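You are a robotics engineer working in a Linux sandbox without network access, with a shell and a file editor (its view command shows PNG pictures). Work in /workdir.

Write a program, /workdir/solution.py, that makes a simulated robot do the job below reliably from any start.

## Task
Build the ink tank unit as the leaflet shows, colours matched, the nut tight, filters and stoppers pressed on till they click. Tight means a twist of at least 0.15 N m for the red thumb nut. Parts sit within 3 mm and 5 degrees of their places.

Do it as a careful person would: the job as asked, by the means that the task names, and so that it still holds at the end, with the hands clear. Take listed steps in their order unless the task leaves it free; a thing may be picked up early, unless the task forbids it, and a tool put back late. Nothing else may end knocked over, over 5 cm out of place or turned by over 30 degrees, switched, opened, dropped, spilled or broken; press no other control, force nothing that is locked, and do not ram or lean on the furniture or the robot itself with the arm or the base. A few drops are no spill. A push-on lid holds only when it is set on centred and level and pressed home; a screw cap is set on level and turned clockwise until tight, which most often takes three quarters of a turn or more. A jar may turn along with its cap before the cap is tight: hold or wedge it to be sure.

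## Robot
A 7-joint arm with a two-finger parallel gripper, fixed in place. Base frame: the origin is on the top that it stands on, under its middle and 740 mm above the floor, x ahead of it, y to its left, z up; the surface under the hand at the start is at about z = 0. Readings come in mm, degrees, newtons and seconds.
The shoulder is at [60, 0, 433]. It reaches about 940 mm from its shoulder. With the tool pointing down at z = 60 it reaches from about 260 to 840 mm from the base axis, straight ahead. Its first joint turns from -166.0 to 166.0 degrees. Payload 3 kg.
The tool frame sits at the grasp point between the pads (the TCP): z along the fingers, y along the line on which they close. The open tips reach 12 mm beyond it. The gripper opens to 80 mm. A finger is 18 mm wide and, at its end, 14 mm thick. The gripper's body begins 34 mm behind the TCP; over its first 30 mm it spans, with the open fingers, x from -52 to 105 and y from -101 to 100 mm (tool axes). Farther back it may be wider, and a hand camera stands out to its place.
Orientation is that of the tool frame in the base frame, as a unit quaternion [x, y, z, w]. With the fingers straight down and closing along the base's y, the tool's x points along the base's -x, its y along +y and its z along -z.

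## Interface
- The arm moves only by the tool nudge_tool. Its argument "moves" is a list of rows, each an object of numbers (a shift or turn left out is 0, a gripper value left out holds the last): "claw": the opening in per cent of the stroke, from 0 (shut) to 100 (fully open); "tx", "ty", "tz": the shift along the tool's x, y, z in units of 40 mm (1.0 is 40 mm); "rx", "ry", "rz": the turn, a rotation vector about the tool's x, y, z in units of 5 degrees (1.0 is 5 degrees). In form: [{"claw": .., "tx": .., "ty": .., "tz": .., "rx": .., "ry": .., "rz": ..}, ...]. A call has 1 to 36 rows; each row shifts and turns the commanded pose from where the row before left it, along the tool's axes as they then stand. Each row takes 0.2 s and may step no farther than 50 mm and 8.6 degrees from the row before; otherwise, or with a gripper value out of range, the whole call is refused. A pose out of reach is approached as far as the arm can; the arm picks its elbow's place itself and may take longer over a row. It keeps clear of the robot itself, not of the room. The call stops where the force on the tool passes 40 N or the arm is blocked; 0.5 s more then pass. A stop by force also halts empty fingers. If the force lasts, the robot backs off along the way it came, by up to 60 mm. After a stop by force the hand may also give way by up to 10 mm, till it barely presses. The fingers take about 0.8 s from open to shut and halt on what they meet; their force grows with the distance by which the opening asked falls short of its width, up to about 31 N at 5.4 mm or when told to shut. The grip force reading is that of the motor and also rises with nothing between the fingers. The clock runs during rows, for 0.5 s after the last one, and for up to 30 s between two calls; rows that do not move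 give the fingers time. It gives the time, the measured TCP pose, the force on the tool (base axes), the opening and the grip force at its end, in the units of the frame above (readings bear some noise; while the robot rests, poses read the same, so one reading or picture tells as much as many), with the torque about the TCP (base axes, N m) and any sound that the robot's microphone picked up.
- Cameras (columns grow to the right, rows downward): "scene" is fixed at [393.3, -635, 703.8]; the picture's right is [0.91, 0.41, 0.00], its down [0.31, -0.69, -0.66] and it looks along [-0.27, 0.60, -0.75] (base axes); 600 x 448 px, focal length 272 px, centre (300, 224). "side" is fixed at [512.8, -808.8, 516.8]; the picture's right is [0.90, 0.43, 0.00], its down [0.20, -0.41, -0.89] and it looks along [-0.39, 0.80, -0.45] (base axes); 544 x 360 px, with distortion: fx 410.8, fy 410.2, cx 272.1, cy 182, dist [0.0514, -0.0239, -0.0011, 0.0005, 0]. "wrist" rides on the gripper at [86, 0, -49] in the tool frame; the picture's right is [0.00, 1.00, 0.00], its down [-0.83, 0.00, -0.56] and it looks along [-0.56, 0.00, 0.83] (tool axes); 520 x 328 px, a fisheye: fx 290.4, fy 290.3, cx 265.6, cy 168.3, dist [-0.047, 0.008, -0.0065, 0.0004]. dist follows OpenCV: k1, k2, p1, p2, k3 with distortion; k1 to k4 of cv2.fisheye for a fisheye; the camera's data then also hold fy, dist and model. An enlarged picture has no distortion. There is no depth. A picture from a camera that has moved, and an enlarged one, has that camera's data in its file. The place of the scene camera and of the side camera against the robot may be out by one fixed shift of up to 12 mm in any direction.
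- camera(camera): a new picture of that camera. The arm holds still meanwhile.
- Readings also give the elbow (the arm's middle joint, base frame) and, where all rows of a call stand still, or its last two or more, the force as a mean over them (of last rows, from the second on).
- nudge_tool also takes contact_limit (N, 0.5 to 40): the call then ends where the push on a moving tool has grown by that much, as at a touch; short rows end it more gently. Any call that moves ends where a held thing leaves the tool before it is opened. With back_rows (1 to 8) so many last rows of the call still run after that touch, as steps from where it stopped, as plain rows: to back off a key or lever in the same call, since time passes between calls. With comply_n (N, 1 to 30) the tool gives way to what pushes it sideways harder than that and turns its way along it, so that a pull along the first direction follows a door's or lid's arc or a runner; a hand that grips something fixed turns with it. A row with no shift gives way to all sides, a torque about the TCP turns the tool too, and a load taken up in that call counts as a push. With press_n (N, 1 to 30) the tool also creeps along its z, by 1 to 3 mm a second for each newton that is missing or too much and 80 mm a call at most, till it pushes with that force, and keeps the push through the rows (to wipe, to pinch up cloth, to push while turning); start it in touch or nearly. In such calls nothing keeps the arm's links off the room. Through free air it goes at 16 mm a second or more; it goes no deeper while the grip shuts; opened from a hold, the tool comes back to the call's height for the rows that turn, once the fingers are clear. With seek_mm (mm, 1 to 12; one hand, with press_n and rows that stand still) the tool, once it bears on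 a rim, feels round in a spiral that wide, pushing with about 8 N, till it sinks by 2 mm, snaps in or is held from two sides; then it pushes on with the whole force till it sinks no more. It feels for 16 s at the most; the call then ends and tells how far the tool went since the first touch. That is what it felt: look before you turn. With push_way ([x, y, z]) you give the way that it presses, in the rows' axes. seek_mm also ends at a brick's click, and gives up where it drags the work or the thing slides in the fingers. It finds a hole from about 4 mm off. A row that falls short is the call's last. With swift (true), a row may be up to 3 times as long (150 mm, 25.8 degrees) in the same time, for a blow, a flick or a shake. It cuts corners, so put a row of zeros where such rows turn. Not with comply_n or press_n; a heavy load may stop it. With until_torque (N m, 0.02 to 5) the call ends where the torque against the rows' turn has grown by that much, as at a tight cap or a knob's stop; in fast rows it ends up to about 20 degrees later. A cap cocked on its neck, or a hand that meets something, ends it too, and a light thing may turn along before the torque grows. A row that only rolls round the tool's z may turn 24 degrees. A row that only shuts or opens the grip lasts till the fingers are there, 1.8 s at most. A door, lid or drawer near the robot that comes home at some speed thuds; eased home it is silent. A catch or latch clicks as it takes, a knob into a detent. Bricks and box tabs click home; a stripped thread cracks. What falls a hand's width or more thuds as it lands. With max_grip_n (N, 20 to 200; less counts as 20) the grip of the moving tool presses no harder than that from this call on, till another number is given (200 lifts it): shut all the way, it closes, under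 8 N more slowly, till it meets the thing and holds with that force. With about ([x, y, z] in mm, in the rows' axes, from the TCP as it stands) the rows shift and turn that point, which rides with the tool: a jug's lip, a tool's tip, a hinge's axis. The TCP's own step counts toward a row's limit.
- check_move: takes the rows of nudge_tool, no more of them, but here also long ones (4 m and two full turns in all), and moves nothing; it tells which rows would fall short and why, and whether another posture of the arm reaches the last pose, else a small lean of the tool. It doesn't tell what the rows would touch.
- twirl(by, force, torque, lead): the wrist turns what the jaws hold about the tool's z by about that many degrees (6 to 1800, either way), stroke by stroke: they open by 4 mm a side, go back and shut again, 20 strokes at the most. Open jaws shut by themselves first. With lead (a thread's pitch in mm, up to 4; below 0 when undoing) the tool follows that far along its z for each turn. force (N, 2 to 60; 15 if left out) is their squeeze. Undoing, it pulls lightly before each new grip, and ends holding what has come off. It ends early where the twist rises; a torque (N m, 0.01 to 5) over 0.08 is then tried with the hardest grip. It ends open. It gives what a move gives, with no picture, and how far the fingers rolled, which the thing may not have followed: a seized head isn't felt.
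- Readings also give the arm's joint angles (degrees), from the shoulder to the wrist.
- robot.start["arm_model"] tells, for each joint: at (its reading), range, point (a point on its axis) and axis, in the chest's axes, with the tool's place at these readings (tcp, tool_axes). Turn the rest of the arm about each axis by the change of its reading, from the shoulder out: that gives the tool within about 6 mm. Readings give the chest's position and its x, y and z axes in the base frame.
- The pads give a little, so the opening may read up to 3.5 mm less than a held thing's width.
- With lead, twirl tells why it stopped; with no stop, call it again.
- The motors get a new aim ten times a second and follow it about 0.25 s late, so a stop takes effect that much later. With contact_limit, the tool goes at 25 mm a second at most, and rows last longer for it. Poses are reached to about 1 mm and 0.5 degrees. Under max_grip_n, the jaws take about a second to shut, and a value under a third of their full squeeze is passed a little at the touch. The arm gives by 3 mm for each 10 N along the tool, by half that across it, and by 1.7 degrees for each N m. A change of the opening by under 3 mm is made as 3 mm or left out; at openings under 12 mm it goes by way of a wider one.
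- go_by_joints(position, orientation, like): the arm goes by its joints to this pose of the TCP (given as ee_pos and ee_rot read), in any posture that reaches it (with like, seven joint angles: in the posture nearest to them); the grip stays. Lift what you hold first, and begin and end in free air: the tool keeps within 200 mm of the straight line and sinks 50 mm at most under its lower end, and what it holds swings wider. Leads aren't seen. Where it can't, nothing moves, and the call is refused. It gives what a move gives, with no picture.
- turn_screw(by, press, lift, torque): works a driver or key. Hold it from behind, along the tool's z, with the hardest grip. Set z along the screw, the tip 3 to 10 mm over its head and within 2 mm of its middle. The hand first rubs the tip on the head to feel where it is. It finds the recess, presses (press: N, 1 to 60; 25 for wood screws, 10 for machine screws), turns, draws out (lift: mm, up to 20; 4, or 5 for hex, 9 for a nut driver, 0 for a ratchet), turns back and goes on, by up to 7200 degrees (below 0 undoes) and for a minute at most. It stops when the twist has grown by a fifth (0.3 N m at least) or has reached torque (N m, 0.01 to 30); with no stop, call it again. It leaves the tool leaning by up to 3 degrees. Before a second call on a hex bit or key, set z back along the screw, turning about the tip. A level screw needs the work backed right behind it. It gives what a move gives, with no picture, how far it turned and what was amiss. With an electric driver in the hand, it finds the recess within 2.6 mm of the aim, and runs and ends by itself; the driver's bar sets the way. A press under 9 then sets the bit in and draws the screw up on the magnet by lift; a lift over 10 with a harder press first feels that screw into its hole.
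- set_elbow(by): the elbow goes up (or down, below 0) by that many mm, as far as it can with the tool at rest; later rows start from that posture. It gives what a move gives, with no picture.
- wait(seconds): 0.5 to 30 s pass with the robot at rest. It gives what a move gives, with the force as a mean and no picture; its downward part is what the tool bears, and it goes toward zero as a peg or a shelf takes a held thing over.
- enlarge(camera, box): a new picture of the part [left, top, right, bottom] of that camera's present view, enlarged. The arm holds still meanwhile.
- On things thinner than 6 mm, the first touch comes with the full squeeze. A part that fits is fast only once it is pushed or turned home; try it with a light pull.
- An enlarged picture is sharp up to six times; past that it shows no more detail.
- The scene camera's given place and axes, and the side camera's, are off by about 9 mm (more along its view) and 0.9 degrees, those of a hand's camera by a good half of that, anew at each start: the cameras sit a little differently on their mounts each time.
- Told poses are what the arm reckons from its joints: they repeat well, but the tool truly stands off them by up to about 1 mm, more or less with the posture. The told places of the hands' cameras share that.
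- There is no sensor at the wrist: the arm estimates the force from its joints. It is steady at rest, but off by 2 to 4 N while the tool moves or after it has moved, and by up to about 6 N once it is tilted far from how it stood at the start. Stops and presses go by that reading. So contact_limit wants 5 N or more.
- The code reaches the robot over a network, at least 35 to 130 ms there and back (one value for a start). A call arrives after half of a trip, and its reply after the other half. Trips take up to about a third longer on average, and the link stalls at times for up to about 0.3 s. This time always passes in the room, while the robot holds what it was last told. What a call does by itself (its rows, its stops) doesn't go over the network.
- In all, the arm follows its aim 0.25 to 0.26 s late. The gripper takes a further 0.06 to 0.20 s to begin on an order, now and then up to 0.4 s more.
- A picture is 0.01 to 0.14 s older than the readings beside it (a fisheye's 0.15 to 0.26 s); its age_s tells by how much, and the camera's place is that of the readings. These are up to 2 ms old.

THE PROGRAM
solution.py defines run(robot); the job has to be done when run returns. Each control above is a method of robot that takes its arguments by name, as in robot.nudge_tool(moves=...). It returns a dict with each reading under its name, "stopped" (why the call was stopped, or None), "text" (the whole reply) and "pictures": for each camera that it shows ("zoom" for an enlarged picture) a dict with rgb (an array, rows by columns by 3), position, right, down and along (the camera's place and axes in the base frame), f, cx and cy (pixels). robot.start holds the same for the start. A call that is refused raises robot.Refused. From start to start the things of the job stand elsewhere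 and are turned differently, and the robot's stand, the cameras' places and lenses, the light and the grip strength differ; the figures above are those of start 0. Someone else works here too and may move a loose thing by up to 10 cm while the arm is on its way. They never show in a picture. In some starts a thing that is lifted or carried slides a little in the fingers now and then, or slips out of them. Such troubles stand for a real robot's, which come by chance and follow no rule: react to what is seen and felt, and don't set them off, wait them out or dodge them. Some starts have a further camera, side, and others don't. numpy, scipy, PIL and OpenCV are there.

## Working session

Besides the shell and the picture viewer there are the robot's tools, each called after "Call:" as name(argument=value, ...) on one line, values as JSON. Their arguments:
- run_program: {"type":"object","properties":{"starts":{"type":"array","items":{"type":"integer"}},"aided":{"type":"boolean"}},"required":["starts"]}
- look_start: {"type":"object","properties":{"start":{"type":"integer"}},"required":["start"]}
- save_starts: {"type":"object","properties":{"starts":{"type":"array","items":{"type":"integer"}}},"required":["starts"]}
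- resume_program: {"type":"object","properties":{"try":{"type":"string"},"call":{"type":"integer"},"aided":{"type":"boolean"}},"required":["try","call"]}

Start 0 reads:
time: 0.0
ee_pos: [485.0, 8.1, 312.6]
ee_rot: [0.0, 1.0, 0.0, 0.0]
force: [0.0, 0.0, 0.0]
ft_torque: [0.0, 0.0, 0.0]
finger_gap: 79.9
gripper_force: 0.0
joint angles: [0.2, -10.2, 0.9, 149.8, 0.2, 40.4, 0.9]
elbow: [85.1, 1.2, 759.1]
chest position: [-0.2, 0.3, 433.1]
chest axes: [[1.0, -0.0004, 0.0], [0.0004, 1.0, 0.0], [0.0, 0.0, 1.0]]
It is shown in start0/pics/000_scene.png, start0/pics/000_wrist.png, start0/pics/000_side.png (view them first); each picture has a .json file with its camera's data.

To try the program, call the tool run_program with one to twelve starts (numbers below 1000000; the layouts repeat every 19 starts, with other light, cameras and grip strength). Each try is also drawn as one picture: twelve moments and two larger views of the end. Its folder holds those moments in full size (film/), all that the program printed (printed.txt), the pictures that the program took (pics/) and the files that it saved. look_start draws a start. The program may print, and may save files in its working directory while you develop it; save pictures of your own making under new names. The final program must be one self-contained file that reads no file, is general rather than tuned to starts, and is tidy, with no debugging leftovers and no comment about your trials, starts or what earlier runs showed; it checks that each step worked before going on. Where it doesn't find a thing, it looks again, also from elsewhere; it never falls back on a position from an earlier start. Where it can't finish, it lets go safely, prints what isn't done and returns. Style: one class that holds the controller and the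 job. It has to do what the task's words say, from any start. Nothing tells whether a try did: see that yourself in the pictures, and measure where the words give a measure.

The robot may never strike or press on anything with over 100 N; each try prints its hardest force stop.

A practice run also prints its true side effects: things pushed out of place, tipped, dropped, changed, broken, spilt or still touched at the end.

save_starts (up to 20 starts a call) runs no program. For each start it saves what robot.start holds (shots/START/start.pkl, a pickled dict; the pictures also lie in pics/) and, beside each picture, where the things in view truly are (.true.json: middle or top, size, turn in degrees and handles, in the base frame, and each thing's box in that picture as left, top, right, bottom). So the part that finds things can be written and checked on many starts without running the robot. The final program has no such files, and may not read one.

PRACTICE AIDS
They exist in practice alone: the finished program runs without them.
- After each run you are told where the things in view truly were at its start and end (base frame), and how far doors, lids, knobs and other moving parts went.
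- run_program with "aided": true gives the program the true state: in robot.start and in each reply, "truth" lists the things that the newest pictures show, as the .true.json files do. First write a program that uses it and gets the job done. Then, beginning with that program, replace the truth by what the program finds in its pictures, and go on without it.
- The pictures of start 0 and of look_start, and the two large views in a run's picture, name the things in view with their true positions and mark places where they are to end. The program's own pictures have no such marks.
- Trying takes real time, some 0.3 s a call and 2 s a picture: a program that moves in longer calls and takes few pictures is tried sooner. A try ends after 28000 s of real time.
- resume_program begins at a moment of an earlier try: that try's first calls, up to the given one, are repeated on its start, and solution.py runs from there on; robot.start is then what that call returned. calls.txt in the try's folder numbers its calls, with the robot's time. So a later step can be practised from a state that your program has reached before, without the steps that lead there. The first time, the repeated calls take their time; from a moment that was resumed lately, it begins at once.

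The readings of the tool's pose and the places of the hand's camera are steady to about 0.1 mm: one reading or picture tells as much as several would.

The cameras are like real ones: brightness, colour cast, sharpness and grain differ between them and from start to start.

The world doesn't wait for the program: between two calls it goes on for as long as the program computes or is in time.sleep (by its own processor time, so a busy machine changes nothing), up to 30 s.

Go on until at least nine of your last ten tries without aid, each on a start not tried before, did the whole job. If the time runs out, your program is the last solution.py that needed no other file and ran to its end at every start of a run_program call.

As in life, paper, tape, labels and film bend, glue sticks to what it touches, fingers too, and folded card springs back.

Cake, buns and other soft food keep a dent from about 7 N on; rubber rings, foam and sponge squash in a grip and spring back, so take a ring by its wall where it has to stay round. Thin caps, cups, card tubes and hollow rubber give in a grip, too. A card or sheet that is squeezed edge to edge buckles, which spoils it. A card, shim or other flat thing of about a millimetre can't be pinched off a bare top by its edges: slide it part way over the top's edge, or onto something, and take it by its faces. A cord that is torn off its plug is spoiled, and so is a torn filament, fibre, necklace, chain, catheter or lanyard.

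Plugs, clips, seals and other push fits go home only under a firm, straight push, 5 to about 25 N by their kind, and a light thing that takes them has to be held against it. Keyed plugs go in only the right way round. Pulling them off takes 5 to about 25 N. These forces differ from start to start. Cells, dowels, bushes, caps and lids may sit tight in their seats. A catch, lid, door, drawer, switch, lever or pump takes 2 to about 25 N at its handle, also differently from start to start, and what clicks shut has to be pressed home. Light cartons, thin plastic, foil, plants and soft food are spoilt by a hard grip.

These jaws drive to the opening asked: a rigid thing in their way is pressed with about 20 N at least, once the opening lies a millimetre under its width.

```bash
cd /workdir; ls -laR . | head -50; cat start0/pics/*.json; nproc; free -g; python3 -c "import cv2, scipy, numpy; print(cv2.__version__, scipy.__version__, numpy.__version__)"
```

```text
.:
total 16
drwxr-xr-x  4 agent agent 4096 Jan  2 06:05 .
drwxr-xr-x 22 root  root  4096 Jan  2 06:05 ..
drwxr-xr-x  2 agent agent 4096 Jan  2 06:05 pics
drwxr-xr-x  3 agent agent 4096 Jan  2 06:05 start0

./pics:
total 8
drwxr-xr-x 2 agent agent 4096 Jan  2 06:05 .
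drwxr-xr-x 4 agent agent 4096 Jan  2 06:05 ..

./start0:
total 12
drwxr-xr-x 3 agent agent 4096 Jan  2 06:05 .
drwxr-xr-x 4 agent agent 4096 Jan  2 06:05 ..
drwxr-xr-x 2 agent agent 4096 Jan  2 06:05 pics

./start0/pics:
total 976
drwxr-xr-x 2 agent agent   4096 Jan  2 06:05 .
drwxr-xr-x 3 agent agent   4096 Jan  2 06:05 ..
-rw-r--r-- 1 agent agent    192 Jan  1  1970 000_scene.json
-rw-r--r-- 1 agent agent 377209 Jan  1  1970 000_scene.png
-rw-r--r-- 1 agent agent    271 Jan  1  1970 000_side.json
-rw-r--r-- 1 agent agent 308118 Jan  1  1970 000_side.png
-rw-r--r-- 1 agent agent    263 Jan  1  1970 000_wrist.json
-rw-r--r-- 1 agent agent 285999 Jan  1  1970 000_wrist.png
{"position": [393.3, -635.0, 703.8], "right": [0.9122, 0.4097, 0.0], "down": [0.3076, -0.685, -0.6604], "along": [-0.2706, 0.6025, -0.7509], "f": 272.4, "cx": 300.0, "cy": 224.0, "age_s": 0.1}{"position": [512.8, -808.8, 516.8], "right": [0.9008, 0.4343, 0.0], "down": [0.1954, -0.4054, -0.893], "along": [-0.3878, 0.8044, -0.45], "f": 410.8, "cx": 272.1, "cy": 182.0, "fy": 410.2, "dist": [0.0514, -0.0239, -0.0011, 0.0005, 0], "model": "radial", "age_s": 0.124}{"position": [400.6, 8.2, 360.9], "right": [-0.0006, 1.0, 0.0003], "down": [0.826, 0.0003, 0.5636], "along": [0.5636, 0.0005, -0.826], "f": 290.4, "cx": 265.6, "cy": 168.3, "fy": 290.3, "dist": [-0.047, 0.008, -0.0065, 0.0004], "model": "fisheye", "age_s": 0.228}2
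               total        used        free      shared  buff/cache   available
Mem:               3           0           3           0           0           3
Swap:              0           0           0
4.12.0 1.16.1 2.3.5
```

View /workdir/start0/pics/000_scene.png

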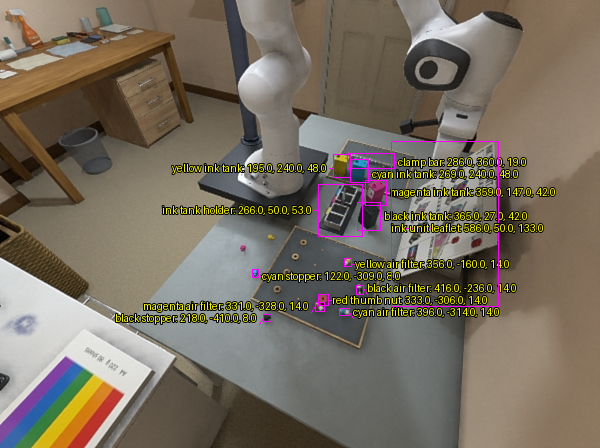

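View /workdir/start0/pics/000_wrist.png

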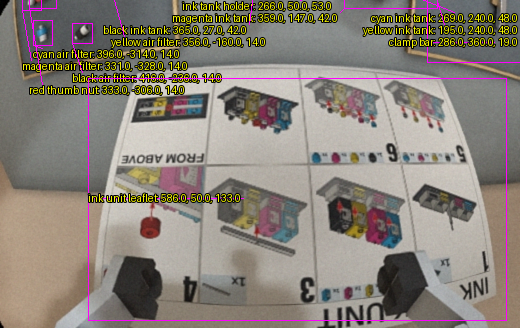

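View /workdir/start0/pics/000_side.png

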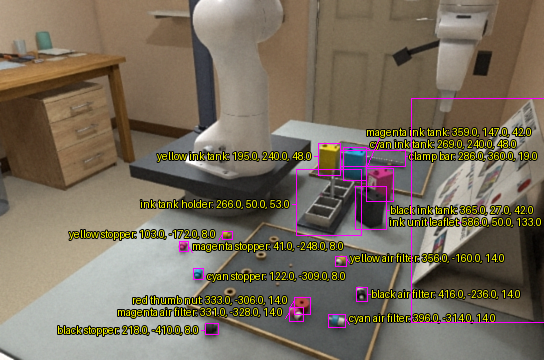

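Call:
save_starts(starts=[0,1,2,3,4,5,6,7,8,9,10,11,12,13,14,15,16,17,18])

```text
shots/0: start.pkl, pics/000_scene.true.json, pics/000_wrist.true.json, pics/000_side.true.json
shots/1: start.pkl, pics/000_scene.true.json, pics/000_wrist.true.json, pics/000_side.true.json
shots/2: start.pkl, pics/000_scene.true.json, pics/000_wrist.true.json, pics/000_side.true.json
shots/3: start.pkl, pics/000_scene.true.json, pics/000_wrist.true.json, pics/000_side.true.json
shots/4: start.pkl, pics/000_scene.true.json, pics/000_wrist.true.json, pics/000_side.true.json
shots/5: start.pkl, pics/000_scene.true.json, pics/000_wrist.true.json, pics/000_side.true.json
shots/6: start.pkl, pics/000_scene.true.json, pics/000_wrist.true.json, pics/000_side.true.json
shots/7: start.pkl, pics/000_scene.true.json, pics/000_wrist.true.json, pics/000_side.true.json
shots/8: start.pkl, pics/000_scene.true.json, pics/000_wrist.true.json, pics/000_side.true.json
shots/9: start.pkl, pics/000_scene.true.json, pics/000_wrist.true.json, pics/000_side.true.json
shots/10: start.pkl, pics/000_scene.true.json, pics/000_wrist.true.json, pics/000_side.true.json
shots/11: start.pkl, pics/000_scene.true.json, pics/000_wrist.true.json, pics/000_side.true.json
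shots/12: start.pkl, pics/000_scene.true.json, pics/000_wrist.true.json, pics/000_side.true.json
shots/13: start.pkl, pics/000_scene.true.json, pics/000_wrist.true.json, pics/000_side.true.json
shots/14: start.pkl, pics/000_scene.true.json, pics/000_wrist.true.json, pics/000_side.true.json
shots/15: start.pkl, pics/000_scene.true.json, pics/000_wrist.true.json, pics/000_side.true.json
shots/16: start.pkl, pics/000_scene.true.json, pics/000_wrist.true.json, pics/000_side.true.json
shots/17: start.pkl, pics/000_scene.true.json, pics/000_wrist.true.json, pics/000_side.true.json
shots/18: start.pkl, pics/000_scene.true.json, pics/000_wrist.true.json, pics/000_side.true.json
```

```bash
cd /workdir; ls shots/0 shots/0/pics shots/1/pics; cat shots/0/pics/000_scene.true.json; python3 -c "
import pickle
d=pickle.load(open('shots/0/start.pkl','rb'))
for k,v in d.items():
    if k=='pictures':
        for c,p in v.items(): print(c,{a:(b if a!='rgb' else b.shape) for a,b in p.items()})
    else: print(k,v)
"
```

```text
shots/0:
pics
start.pkl

shots/0/pics:
000_scene.json
000_scene.png
000_scene.true.json
000_side.json
000_side.png
000_side.true.json
000_wrist.json
000_wrist.png
000_wrist.true.json

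shots/1/pics:
000_scene.json
000_scene.png
000_scene.true.json
000_side.json
000_side.png
000_side.true.json
000_wrist.json
000_wrist.png
000_wrist.true.json
{"time_s": 0.0, "things": [{"name": "ink tank holder", "centre": [266.0, 50.0, 53.0], "size": [230.0, 90.0, 105.0], "yaw": -90.0, "tilt": 0, "foot_top_z": [0.0, 105.0], "box": [318, 184, 362, 236]}, {"name": "cyan ink tank", "centre": [269.0, 240.0, 48.0], "size": [40.0, 50.0, 83.0], "yaw": -90.0, "tilt": 0, "foot_top_z": [6.0, 89.0], "box": [350, 159, 368, 182]}, {"name": "magenta ink tank", "centre": [359.0, 147.0, 42.0], "size": [40.0, 50.0, 83.0], "yaw": -34.0, "tilt": 0, "foot_top_z": [0.0, 83.0], "box": [365, 180, 386, 205]}, {"name": "yellow ink tank", "centre": [195.0, 240.0, 48.0], "size": [40.0, 50.0, 83.0], "yaw": -90.0, "tilt": 0, "foot_top_z": [6.0, 89.0], "box": [333, 154, 350, 177]}, {"name": "black ink tank", "centre": [365.0, 27.0, 42.0], "size": [40.0, 50.0, 83.0], "yaw": -120.0, "tilt": 0, "foot_top_z": [0.0, 83.0], "box": [357, 202, 380, 230]}, {"name": "clamp bar", "centre": [286.0, 360.0, 19.0], "size": [200.0, 13.0, 10.0], "yaw": 0.0, "tilt": 0, "foot_top_z": [14.0, 24.0], "box": [347, 153, 394, 168]}, {"name": "cyan stopper", "centre": [122.0, -309.0, 8.0], "size": [16.0, 16.0, 20.0], "yaw": 23.0, "tilt": 90, "foot_top_z": [-1.0, 17.0], "box": [252, 269, 258, 277]}, {"name": "cyan air filter", "centre": [396.0, -314.0, 14.0], "size": [17.0, 17.0, 25.0], "yaw": -83.0, "tilt": 90, "foot_top_z": [4.0, 24.0], "box": [339, 308, 349, 315]}, {"name": "magenta stopper", "centre": [41.0, -248.0, 8.0], "size": [16.0, 16.0, 20.0], "yaw": -74.0, "tilt": 90, "foot_top_z": [0.0, 16.0]}, {"name": "magenta air filter", "centre": [331.0, -328.0, 14.0], "size": [17.0, 17.0, 25.0], "yaw": -118.0, "tilt": 90, "foot_top_z":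 [4.0, 24.0], "box": [315, 302, 324, 311]}, {"name": "yellow stopper", "centre": [103.0, -172.0, 8.0], "size": [16.0, 16.0, 20.0], "yaw": 0.0, "tilt": 90, "foot_top_z": [0.0, 16.0]}, {"name": "yellow air filter", "centre": [356.0, -160.0, 14.0], "size": [17.0, 17.0, 25.0], "yaw": -18.0, "tilt": 90, "foot_top_z": [4.0, 24.0], "box": [344, 258, 351, 266]}, {"name": "black stopper", "centre": [218.0, -410.0, 8.0], "size": [16.0, 16.0, 20.0], "yaw": 26.0, "tilt": 90, "foot_top_z": [0.0, 16.0], "box": [263, 314, 271, 321]}, {"name": "black air filter", "centre": [416.0, -236.0, 14.0], "size": [17.0, 17.0, 25.0], "yaw": -157.0, "tilt": 90, "foot_top_z": [4.0, 24.0], "box": [356, 285, 363, 294]}, {"name": "red thumb nut", "centre": [333.0, -306.0, 14.0], "size": [25.0, 24.0, 15.0], "yaw": 105.0, "tilt": 0, "foot_top_z": [6.0, 21.0], "box": [318, 294, 328, 305]}, {"name": "ink unit leaflet", "centre": [586.0, 50.0, 133.0], "size": [420.0, 193.0, 265.0], "yaw": -90.0, "tilt": 0, "foot_top_z": [0.0, 265.0], "box": [391, 141, 498, 306]}]}stopped None
text time: 0.0
ee_pos: [485.0, 8.1, 312.6]
ee_rot: [0.0, 1.0, 0.0, 0.0]
force: [0.0, 0.0, 0.0]
ft_torque: [0.0, 0.0, 0.0]
finger_gap: 79.9
gripper_force: 0.0
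joint angles: [0.2, -10.2, 0.9, 149.8, 0.2, 40.4, 0.9]
elbow: [85.1, 1.2, 759.1]
chest position: [-0.2, 0.3, 433.1]
chest axes: [[1.0, -0.0004, 0.0], [0.0004, 1.0, 0.0], [0.0, 0.0, 1.0]]
time 0.0
ee_pos [485.0, 8.1, 312.6]
ee_rot [0.0, 1.0, 0.0, 0.0]
force [0.0, 0.0, 0.0]
ft_torque [0.0, 0.0, 0.0]
finger_gap 79.9
gripper_force 0.0
joint angles [0.2, -10.2, 0.9, 149.8, 0.2, 40.4, 0.9]
elbow [85.1, 1.2, 759.1]
chest position [-0.2, 0.3, 433.1]
chest axes [[1.0, -0.0004, 0.0], [0.0004, 1.0, 0.0], [0.0, 0.0, 1.0]]
scene {'position': array([ 393.3, -635. ,  703.8]), 'right': array([0.9122, 0.4097, 0.    ]), 'down': array([ 0.3076, -0.685 , -0.6604]), 'along': array([-0.2706,  0.6025, -0.7509]), 'f': 272.4, 'cx': 300.0, 'cy': 224.0, 'age_s': 0.1, 'rgb': (448, 600, 3)}
wrist {'position': array([400.6,   8.2, 360.9]), 'right': array([-6.e-04,  1.e+00,  3.e-04]), 'down': array([8.260e-01, 3.000e-04, 5.636e-01]), 'along': array([ 5.636e-01,  5.000e-04, -8.260e-01]), 'f': 290.4, 'cx': 265.6, 'cy': 168.3, 'fy': 290.3, 'dist': array([-0.047 ,  0.008 , -0.0065,  0.0004]), 'model': 'fisheye', 'age_s': 0.228, 'rgb': (328, 520, 3)}
side {'position': array([ 512.8, -808.8,  516.8]), 'right': array([0.9008, 0.4343, 0.    ]), 'down': array([ 0.1954, -0.4054, -0.893 ]), 'along': array([-0.3878,  0.8044, -0.45  ]), 'f': 410.8, 'cx': 272.1, 'cy': 182.0, 'fy': 410.2, 'dist': array([ 0.0514, -0.0239, -0.0011,  0.0005,  0.    ]), 'model': 'radial', 'age_s': 0.124, 'rgb': (360, 544, 3)}
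arm_model {'at': [0.24, -10.17, 0.9, 149.76, 0.24, 40.42, 0.91], 'range': [[-164.0, 164.0], [-99.0, 99.0], [-164.0, 164.0], [6.0, 174.0], [-164.0, 164.0], [-33.0, 179.0], [-209.0, 119.0]], 'point': [[60.0, 0.0, 0.0], [60.0, 0.0, 0.0], [4.2, -0.2, 311.1], [85.4, 1.4, 325.6], [397.1, 6.9, 86.7], [397.1, 6.9, 86.7], [485.0, 8.3, -20.3]], 'axis': [[0.0, 0.0, 1.0], [-0.0042, 1.0, 0.0], [-0.1766, -0.0007, 0.9843], [-0.0196, 0.9998, -0.0028], [0.6481, 0.0106, -0.7615], [-0.0164, 0.9999, 0.0], [-0.0001, 0.0, -1.0]], 'slides': [False, False, False, False, False, False, False], 'tcp': [485.0, 8.3, -120.3], 'tool_axes': [[-1.0, -0.0006, 0.0001], [-0.0006, 1.0, 0.0], [-0.0001, 0.0, -1.0]]}
```

```bash
cd /workdir; cat > truth.py <<'E'
import json,glob,pickle
def truth(s):
    T={}
    for f in sorted(glob.glob(f'/workdir/shots/{s}/pics/*.true.json')):
        for t in json.load(open(f))['things']:
            T.setdefault(t['name'],t)
    return T
if __name__=='__main__':
  for s in range(19):
    d=pickle.load(open(f'shots/{s}/start.pkl','rb'))
    print('---',s,d['ee_pos'],d['ee_rot'],d['joint angles'],d['chest position'],[ (c,d['pictures'][c]['position'].tolist(),d['pictures'][c]['f']) for c in d['pictures']])
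    for n,t in truth(s).items(): print('  ',n,t['centre'],t['size'],t['yaw'],t['tilt'],t['foot_top_z'])
E
python3 truth.py | sed 's/\.0\b//g' | head -190
```

```text
--- 0 [485, 8.1, 312.6] [0, 1, 0, 0] [0.2, -10.2, 0.9, 149.8, 0.2, 40.4, 0.9] [-0.2, 0.3, 433.1] [('scene', [393.3, -635, 703.8], 272.4), ('wrist', [400.6, 8.2, 360.9], 290.4), ('side', [512.8, -808.8, 516.8], 410.8)]
   ink tank holder [266, 50, 53] [230, 90, 105] -90 0 [0, 105]
   cyan ink tank [269, 240, 48] [40, 50, 83] -90 0 [6, 89]
   magenta ink tank [359, 147, 42] [40, 50, 83] -34 0 [0, 83]
   yellow ink tank [195, 240, 48] [40, 50, 83] -90 0 [6, 89]
   black ink tank [365, 27, 42] [40, 50, 83] -120 0 [0, 83]
   clamp bar [286, 360, 19] [200, 13, 10] 0 0 [14, 24]
   cyan stopper [122, -309, 8] [16, 16, 20] 23 90 [-1, 17]
   cyan air filter [396, -314, 14] [17, 17, 25] -83 90 [4, 24]
   magenta stopper [41, -248, 8] [16, 16, 20] -74 90 [0, 16]
   magenta air filter [331, -328, 14] [17, 17, 25] -118 90 [4, 24]
   yellow stopper [103, -172, 8] [16, 16, 20] 0 90 [0, 16]
   yellow air filter [356, -160, 14] [17, 17, 25] -18 90 [4, 24]
   black stopper [218, -410, 8] [16, 16, 20] 26 90 [0, 16]
   black air filter [416, -236, 14] [17, 17, 25] -157 90 [4, 24]
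   red thumb nut [333, -306, 14] [25, 24, 15] 105 0 [6, 21]
   ink unit leaflet [586, 50, 133] [420, 193, 265] -90 0 [0, 265]
--- 1 [480.1, 66.3, 317.2] [0, 1, 0, 0] [6.7, -10.7, 2.4, 149.5, 0.7, 41.2, 8.4] [-0, -0, 433] [('scene', [233.2, 490.2, 544.4], 256.3), ('wrist', [395.8, 66.2, 365.2], 290.4), ('side', [1199.6, -407.7, 335.7], 478.9)]
   ink tank holder [500, 216, 53] [230, 90, 105] 0 0 [0, 105]
   cyan ink tank [310, 219, 48] [40, 50, 83] 0 0 [6, 89]
   magenta ink tank [287, 294, 48] [40, 50, 83] -70 0 [6, 89]
   yellow ink tank [248, 191, 48] [40, 50, 83] -162 0 [6, 89]
   black ink tank [478, 319, 42] [40, 50, 83] 170 0 [0, 83]
   clamp bar [190, 236, 19] [200, 13, 10] 90 0 [14, 24]
   cyan stopper [785, 27, 8] [16, 16, 20] -115 90 [0, 16]
   cyan air filter [814, 286, 15] [17, 17, 25] 82 90 [6, 23]
   magenta stopper [716, -9, 8] [16, 16, 20] 46 90 [0, 16]
   magenta air filter [799, 361, 15] [17, 17, 25] 14 90 [6, 23]
   yellow stopper [723, 197, 14] [16, 16, 20] -159 90 [6, 22]
   yellow air filter [691, 311, 15] [17, 17, 25] -110 90 [6, 23]
   black stopper [702, 38, 8] [16, 16, 20] -112 90 [0, 16]
   black air filter [833, 322, 15] [17, 17, 25] 61 90 [6, 23]
   red thumb nut [792, 222, 14] [25, 24, 15] -178 0 [6, 21]
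--- 2 [331.6, -284, 309.2] [0.001, 1, 0.001, -0.001] [-45.7, -15.2, -0.5, 155.6, -0.2, 39.6, -46] [-0, 0.1, 433.1] [('scene', [65.9, -492.2, 545.1], 229.4), ('wrist', [247.4, -283.8, 357.1], 290.4), ('side', [-79.1, -788.7, 531.6], 391)]
   ink tank holder [266, 50, 53] [230, 90, 105] -90 0 [0, 105]
   cyan ink tank [269, 240, 48] [40, 50, 83] -90 0 [6, 89]
   magenta ink tank [405, 140, 42] [40, 50, 83] 98 0 [0, 83]
   yellow ink tank [195, 240, 48] [40, 50, 83] -90 0 [6, 89]
   black ink tank [416, 239, 48] [40, 50, 83] -43 0 [6, 89]
   clamp bar [286, 360, 19] [200, 13, 10] 0 0 [14, 24]
   cyan stopper [214, -397, 8] [16, 16, 20] -165 90 [0, 16]
   cyan air filter [364, -244, 15] [17, 17, 25] -136 90 [6, 23]
   magenta stopper [21, -161, 8] [16, 16, 20] 16 90 [0, 16]
   magenta air filter [285, -231, 15] [17, 17, 25] 62 90 [6, 23]
   yellow stopper [229, -326, 14] [16, 16, 20] -11 90 [6, 22]
   yellow air filter [361, 17, 9] [17, 17, 25] 10 90 [0, 17]
   black stopper [174, -173, 14] [16, 16, 20] -16 90 [6, 22]
   black air filter [419, -232, 15] [17, 17, 25] 64 90 [6, 23]
   red thumb nut [363, -299, 14] [25, 24, 15] 19 0 [6, 21]
   ink fittings tray [303, -235, 8] [290, 310, 15] -89 0 [0, 15]
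--- 3 [458.3, 242, 370.5] [0, 1, 0, 0] [28.1, -9.5, 3.1, 139, 0.7, 50.5, 30.8] [0.2, -0.3, 432.9] [('scene', [230.6, -489.6, 702.6], 226.7), ('wrist', [373.8, 241.9, 418.9], 290.4), ('side', [22.4, 939.2, 348.4], 434.1)]
   ink tank holder [266, 150, 53] [230, 90, 105] -90 0 [0, 105]
   cyan ink tank [257, 394, 48] [40, 50, 83] 86 0 [6, 89]
   magenta ink tank [379, 354, 48] [40, 50, 83] 139 0 [6, 89]
   yellow ink tank [195, 340, 48] [40, 50, 83] -90 0 [6, 89]
   black ink tank [408, 104, 42] [40, 50, 83] 63 0 [0, 83]
   clamp bar [286, 460, 19] [200, 13, 10] 0 0 [14, 24]
   cyan stopper [182, -311, 8] [16, 16, 20] -151 90 [0, 16]
   cyan air filter [430, -82, 14] [17, 17, 25] -161 90 [4, 24]
   magenta stopper [181, -251, 14] [16, 16, 20] -16 90 [3, 25]
   magenta air filter [388, -103, 14] [17, 17, 25] -41 90 [4, 24]
   yellow stopper [90, -270, 8] [16, 16, 20] -132 90 [0, 16]
   yellow air filter [388, -16, 14] [17, 17, 25] 155 90 [4, 24]
   black stopper [246, -226, 14] [16, 16, 20] -14 90 [4, 24]
   black air filter [306, -270, 14] [17, 17, 25] -124 90 [4, 24]
   red thumb nut [379, -177, 14] [25, 24, 15] 168 0 [6, 21]
   ink unit leaflet [586, 150, 133] [420, 193, 265] -90 0 [0, 265]
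--- 4 [341.8, 322.4, 317.1] [0.001, 1, 0, 0] [45.9, -10.2, 3, 149, 0.8, 41.3, 48.3] [0, 0, 433] [('scene', [393.2, -482.6, 706.2], 308.9), ('wrist', [257.5, 322.5, 365.4], 290.4), ('side', [1209, 30.2, 448.2], 422.4)]
   ink tank holder [400, 266, 53] [230, 90, 105] 0 0 [0, 105]
   cyan ink tank [210, 269, 48] [40, 50, 83] 0 0 [6, 89]
   magenta ink tank [436, 374, 42] [40, 50, 83] -108 0 [0, 83]
   yellow ink tank [210, 195, 48] [40, 50, 83] 0 0 [6, 89]
   black ink tank [332, 382, 42] [40, 50, 83] -172 0 [0, 83]
   clamp bar [90, 286, 19] [200, 13, 10] 90 0 [14, 24]
   cyan stopper [746, 249, 14] [16, 16, 20] 91 90 [6, 22]
   cyan air filter [738, 297, 15] [17, 17, 25] -107 90 [6, 23]
   magenta stopper [603, 75, 8] [16, 16, 20] 118 90 [0, 16]
   magenta air filter [750, 384, 15] [17, 17, 25] 86 90 [6, 23]
   yellow stopper [684, 179, 14] [16, 16, 20] -147 90 [6, 22]
   yellow air filter [409, 448, 9] [17, 17, 25] 60 90 [0, 17]
   black stopper [689, 235, 14] [16, 16, 20] -86 90 [6, 22]
   black air filter [714, 343, 15] [17, 17, 25] -12 90 [6, 23]
   red thumb nut [638, 298, 14] [25, 24, 15] 140 0 [6, 21]
   ink unit leaflet [400, 586, 133] [420, 193, 265] 0 0 [0, 265]
--- 5 [331.3, 335.1, 331.6] [0, 1, 0, 0] [49.9, -11.5, 1.1, 147.7, 0.3, 43.8, 50.8] [0.1, 0.1, 432.8] [('scene', [58.4, -481.1, 709.2], 294.7), ('wrist', [246.7, 335.2, 379.9], 290.4), ('side', [752.7, 981.3, 406.5], 428.2)]
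   ink tank holder [506, 201, 53] [230, 90, 105] -135 0 [0, 105]
   cyan ink tank [540, 513, 42] [40, 50, 83] -38 0 [0, 83]
   magenta ink tank [747, 228, 48] [40, 50, 83] -135 0 [6, 89]
   yellow ink tank [638, 430, 48] [40, 50, 83] 12 0 [6, 89]
   black ink tank [621, 121, 42] [40, 50, 83] -66 0 [0, 83]
   clamp bar [740, 406, 19] [200, 13, 10] -45 0 [14, 24]
   cyan stopper [281, 41, 14] [16, 16, 20] 148 90 [6, 22]
   cyan air filter [334, -143, 15] [17, 17, 25] -40 90 [6, 23]
   magenta stopper [173, -98, 8] [16, 16, 20] -143 90 [-3, 19]
   magenta air filter [308, -32, 15] [17, 17, 25] 78 90 [6, 23]
   yellow stopper [216, -12, 14] [16, 16, 20] 157 90 [6, 22]
   yellow air filter [551, 98, 9] [17, 17, 25] 28 90 [0, 17]
   black stopper [213, 160, 8] [16, 16, 20] -98 90 [0, 16]
   black air filter [431, -97, 15] [17, 17, 25] 86 90 [6, 23]
   red thumb nut [386, -48, 14] [25, 24, 15] -10 0 [6, 21]
--- 6 [187.9, -406.9, 385.8] [0, 1, 0, 0] [-72.1, -17.7, -0.5, 144.9, -0.2, 52.8, -72.5] [-0.1, -0.1, 433] [('scene', [386.5, -490.1, 704.1], 250.6), ('wrist', [103.1, -407, 433.9], 290.4), ('side', [465.8, -812.8, 508.5], 404.6)]
   ink tank holder [266, 50, 53] [230, 90, 105] -90 0 [0, 105]
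   cyan ink tank [247, 296, 48] [40, 50, 83] 81 0 [6, 89]
   magenta ink tank [415, 69, 42] [40, 50, 83] -126 0 [0, 83]
   yellow ink tank [195, 240, 48] [40, 50, 83] -90 0 [6, 89]
   black ink tank [371, 142, 42] [40, 50, 83] 99 0 [0, 83]
   clamp bar [286, 360, 19] [200, 13, 10] 0 0 [14, 24]
   cyan stopper [232, -395, 9] [16, 16, 20] -91 101 [0, 19]
   cyan air filter [379, -259, 15] [17, 17, 25] -39 90 [6, 23]
   magenta stopper [58, -204, 8] [16, 16, 20] -102 90 [0, 16]
   magenta air filter [366, -300, 15] [17, 17, 25] 5 90 [6, 23]
   yellow stopper [1, -199, 8] [16, 16, 20] -149 90 [0, 16]
   yellow air filter [407, -19, 9] [17, 17, 25] -98 90 [0, 17]
   black stopper [174, -320, 14] [16, 16, 20] -78 90 [6, 22]
   black air filter [319, -288, 15] [17, 17, 25] 143 90 [6, 23]
   red thumb nut [382, -218, 14] [25, 24, 15] 23 0 [6, 21]
   ink fittings tray [306, -240, 8] [290, 310, 15] -90 0 [0, 15]
--- 7 [356.1, -308.3, 346.7] [0, 1, 0, 0] [-46.1, -13.8, 0, 147.5, 0, 46.3, -46.1] [0.1, -0.2, 433] [('scene', [59.8, -635.2, 705.6], 255.9), ('wrist', [271.5, -308.4, 395], 290.4), ('side', [496.3, -824.3, 511.2], 443.9)]
   ink tank holder [266, 50, 53] [230, 90, 105] -90 0 [0, 105]
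   cyan ink tank [269, 240, 48] [40, 50, 83] -90 0 [6, 89]
   magenta ink tank [352, 257, 48] [40, 50, 83] -92 0 [6, 89]
   yellow ink tank [229, 300, 48] [40, 50, 83] 81 0 [6, 89]
   black ink tank [370, 45, 42] [40, 50, 83] -82 0 [0, 83]
   clamp bar [286, 360, 19] [200, 13, 10] 0 0 [14, 24]
   cyan stopper [169, -410, 8] [16, 16, 20] -129 90 [0, 16]
   cyan air filter [327, -331, 15] [17, 17, 25] 68 90 [6, 23]
   magenta stopper [229, -412, 8] [16, 16, 20] -33 90 [0, 16]
   magenta air filter [361, -211, 15] [17, 17, 25] 105 90 [6, 23]
   yellow stopper [79, -207, 8] [16, 16, 20] 63 90 [0, 16]
   yellow air filter [401, -9, 9] [17, 17, 25] 161 90 [0, 17]
   black stopper [248, -357, 14] [16, 16, 20] -79 90 [6, 22]
   black air filter [413, -263, 15] [17, 17, 25] -81 90 [6, 23]
   red thumb nut [306, -403, 8] [25, 24, 15] 155 0 [0, 15]
   ink fittings tray [306, -240, 8] [290, 310, 15] -90 0 [0, 15]
--- 8 [457.8, -160.4, 312.7] [0.001, 1, 0, 0.001] [26.9, -14.5, -50, 148.7, -16.6, 41.9, -9.7] [0.1, 0.2, 432.8] [('scene', [228.4, -489, 541.8], 212), ('wrist', [373.4, -160.3, 360.7], 290.4), ('side', [525.4, -783.5, 550.3], 399.6)]
   ink tank holder [266, 50, 53] [230, 90, 105] -90 0 [0, 105]
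   cyan ink tank [269, 240, 48] [40, 50, 83] -90 0 [6, 89]
   magenta ink tank [411, -32, 42] [40, 50, 83] -129 0 [0, 83]
   yellow ink tank [195, 240, 48] [40, 50, 83] -90 0 [6, 89]
   black ink tank [397, 101, 42] [40, 50, 83] 127 0 [0, 83]
   clamp bar [286, 360, 19] [200, 13, 10] 0 0 [14, 24]
   cyan stopper [241, -250, 14] [16, 16, 20] 42 90 [4, 24]
   cyan air filter [298, -218, 14] [17, 17, 25] -81 90 [4, 24]
   magenta stopper [79, -407, 8] [16, 16, 20] 91 90 [0, 16]
   magenta air filter [363, -355, 15] [17, 17, 25] 53 90 [3, 27]
   yellow stopper [139, -215, 8] [16, 16, 20] -103 90 [0, 16]
   yellow air filter [362, 29, 9] [17, 17, 25] -18 90 [0, 17]
   black stopper [15, -313, 8] [16, 16, 20] -53 90 [0, 16]
   black air filter [399, -232, 15] [17, 17, 25] -54 90 [5, 25]
   red thumb nut [320, -307, 14] [25, 24, 15] -122 0 [6, 21]
   ink unit leaflet [586, 50, 133] [420, 193, 265] -90 0 [0, 265]
--- 9 [431.8, -102.8, 323.7] [0.001, 1, 0, 0.001] [1.4, -19.3, -17.8, 156.1, -8.6, 42.7, -9.1] [-0.1, -0.2, 433] [('scene', [57.8, 483.7, 545.5], 245.2), ('wrist', [347, -102.7, 371.6], 290.4), ('side', [1290.3, -160.2, 375.9], 442.5)]
   ink tank holder [450, 266, 53] [230, 90, 105] 0 0 [0, 105]
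   cyan ink tank [196, 207, 48] [40, 50, 83] -76 0 [6, 89]
   magenta ink tank [487, 429, 42] [40, 50, 83] -54 0 [0, 83]
   yellow ink tank [260, 195, 48] [40, 50, 83] 0 0 [6, 89]
   black ink tank [376, 380, 42] [40, 50, 83] -68 0 [0, 83]
   clamp bar [140, 286, 19] [200, 13, 10] 90 0 [14, 24]
   cyan stopper [690, 86, 8] [16, 16, 20] 171 90 [0, 16]
   cyan air filter [676, 273, 15] [17, 17, 25] -145 90 [6, 23]
   magenta stopper [687, 13, 8] [16, 16, 20] 72 90 [0, 16]
   magenta air filter [711, 399, 15] [17, 17, 25] 100 90 [6, 23]
   yellow stopper [825, 132, 8] [16, 16, 20] -149 90 [-3, 19]
   yellow air filter [631, 355, 15] [17, 17, 25] 91 90 [6, 23]
   black stopper [735, 178, 14] [16, 16, 20] 152 90 [6, 22]
   black air filter [786, 390, 15] [17, 17, 25] 12 90 [6, 23]
   red thumb nut [778, 311, 14] [25, 24, 15] -5 0 [6, 21]
--- 10 [530.1, 62, 344.2] [0, 1, 0, 0] [3.4, -5.7, 4.1, 139.1, 0.6, 46.6, 7.2] [0.1, -0, 433.1] [('scene', [223.6, 635.8, 702.5], 262.5), ('wrist', [445.6, 62.3, 392.7], 290.4), ('side', [97.9, 992.8, 503.4], 396.6)]
   ink tank holder [266, 250, 53] [230, 90, 105] -90 0 [0, 105]
   cyan ink tank [269, 440, 48] [40, 50, 83] -90 0 [6, 89]
   magenta ink tank [387, 238, 42] [40, 50, 83] 72 0 [0, 83]
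   yellow ink tank [195, 440, 48] [40, 50, 83] -90 0 [6, 89]
   black ink tank [343, 440, 48] [40, 50, 83] -90 0 [6, 89]
   clamp bar [286, 560, 19] [200, 13, 10] 0 0 [14, 24]
   cyan stopper [226, -132, 14] [16, 16, 20] 170 90 [4, 24]
   cyan air filter [306, -191, 15] [17, 17, 25] -128 90 [5, 25]
   magenta stopper [234, -3, 14] [16, 16, 20] -145 90 [5, 23]
   magenta air filter [317, -152, 14] [17, 17, 25] 71 90 [4, 24]
   yellow stopper [169, 11, 14] [16, 16, 20] -57 90 [4, 24]
   yellow air filter [388, 310, 9] [17, 17, 25] -95 90 [0, 17]
   black stopper [229, -196, 15] [16, 16, 20] 91 97 [6, 24]
   black air filter [264, -134, 15] [17, 17, 25] 92 90 [5, 25]
   red thumb nut [338, -51, 14] [25, 24, 15] -118 0 [6, 21]
   ink unit leaflet [586, 250, 133] [420, 193, 265] -90 0 [0, 265]
--- 11 [492.1, -115.5, 307] [0, 1, 0, 0.001] [34, -8.9, -49.6, 145.8, -10.4, 40.4, -7.3] [-0.1, 0.1, 432.9] [('scene', [388.3, -486.9, 705], 235.6), ('wrist', [407.9, -115.5, 355], 290.4), ('side', [-114, 863.7, 438], 421.9)]
   ink tank holder [266, 150, 53] [230, 90, 105] -90 0 [0, 105]
   cyan ink tank [222, 408, 48] [40, 50, 83] -167 0 [6, 89]
   magenta ink tank [366, 156, 42] [40, 50, 83] -62 0 [0, 83]
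   yellow ink tank [195, 340, 48] [40, 50, 83] -90 0 [6, 89]
   black ink tank [320, 336, 48] [40, 50, 83] -61 0 [6, 89]
```

```bash
cd /workdir; python3 -c "
import cv2,numpy as np,pickle
for nm,rng in (('a',range(0,9)),('b',range(9,18))):
    ims=[pickle.load(open(f'shots/{s}/start.pkl','rb'))['pictures']['scene']['rgb'][:,:,::-1].copy() for s in rng]
    for i,s in zip(ims,rng): cv2.putText(i,str(s),(5,25),0,1,(0,255,0),2)
    cv2.imwrite(f'/tmp/m{nm}.png',np.vstack([np.hstack(ims[i:i+3]) for i in (0,3,6)]))
"
```

```text
(no output)
```

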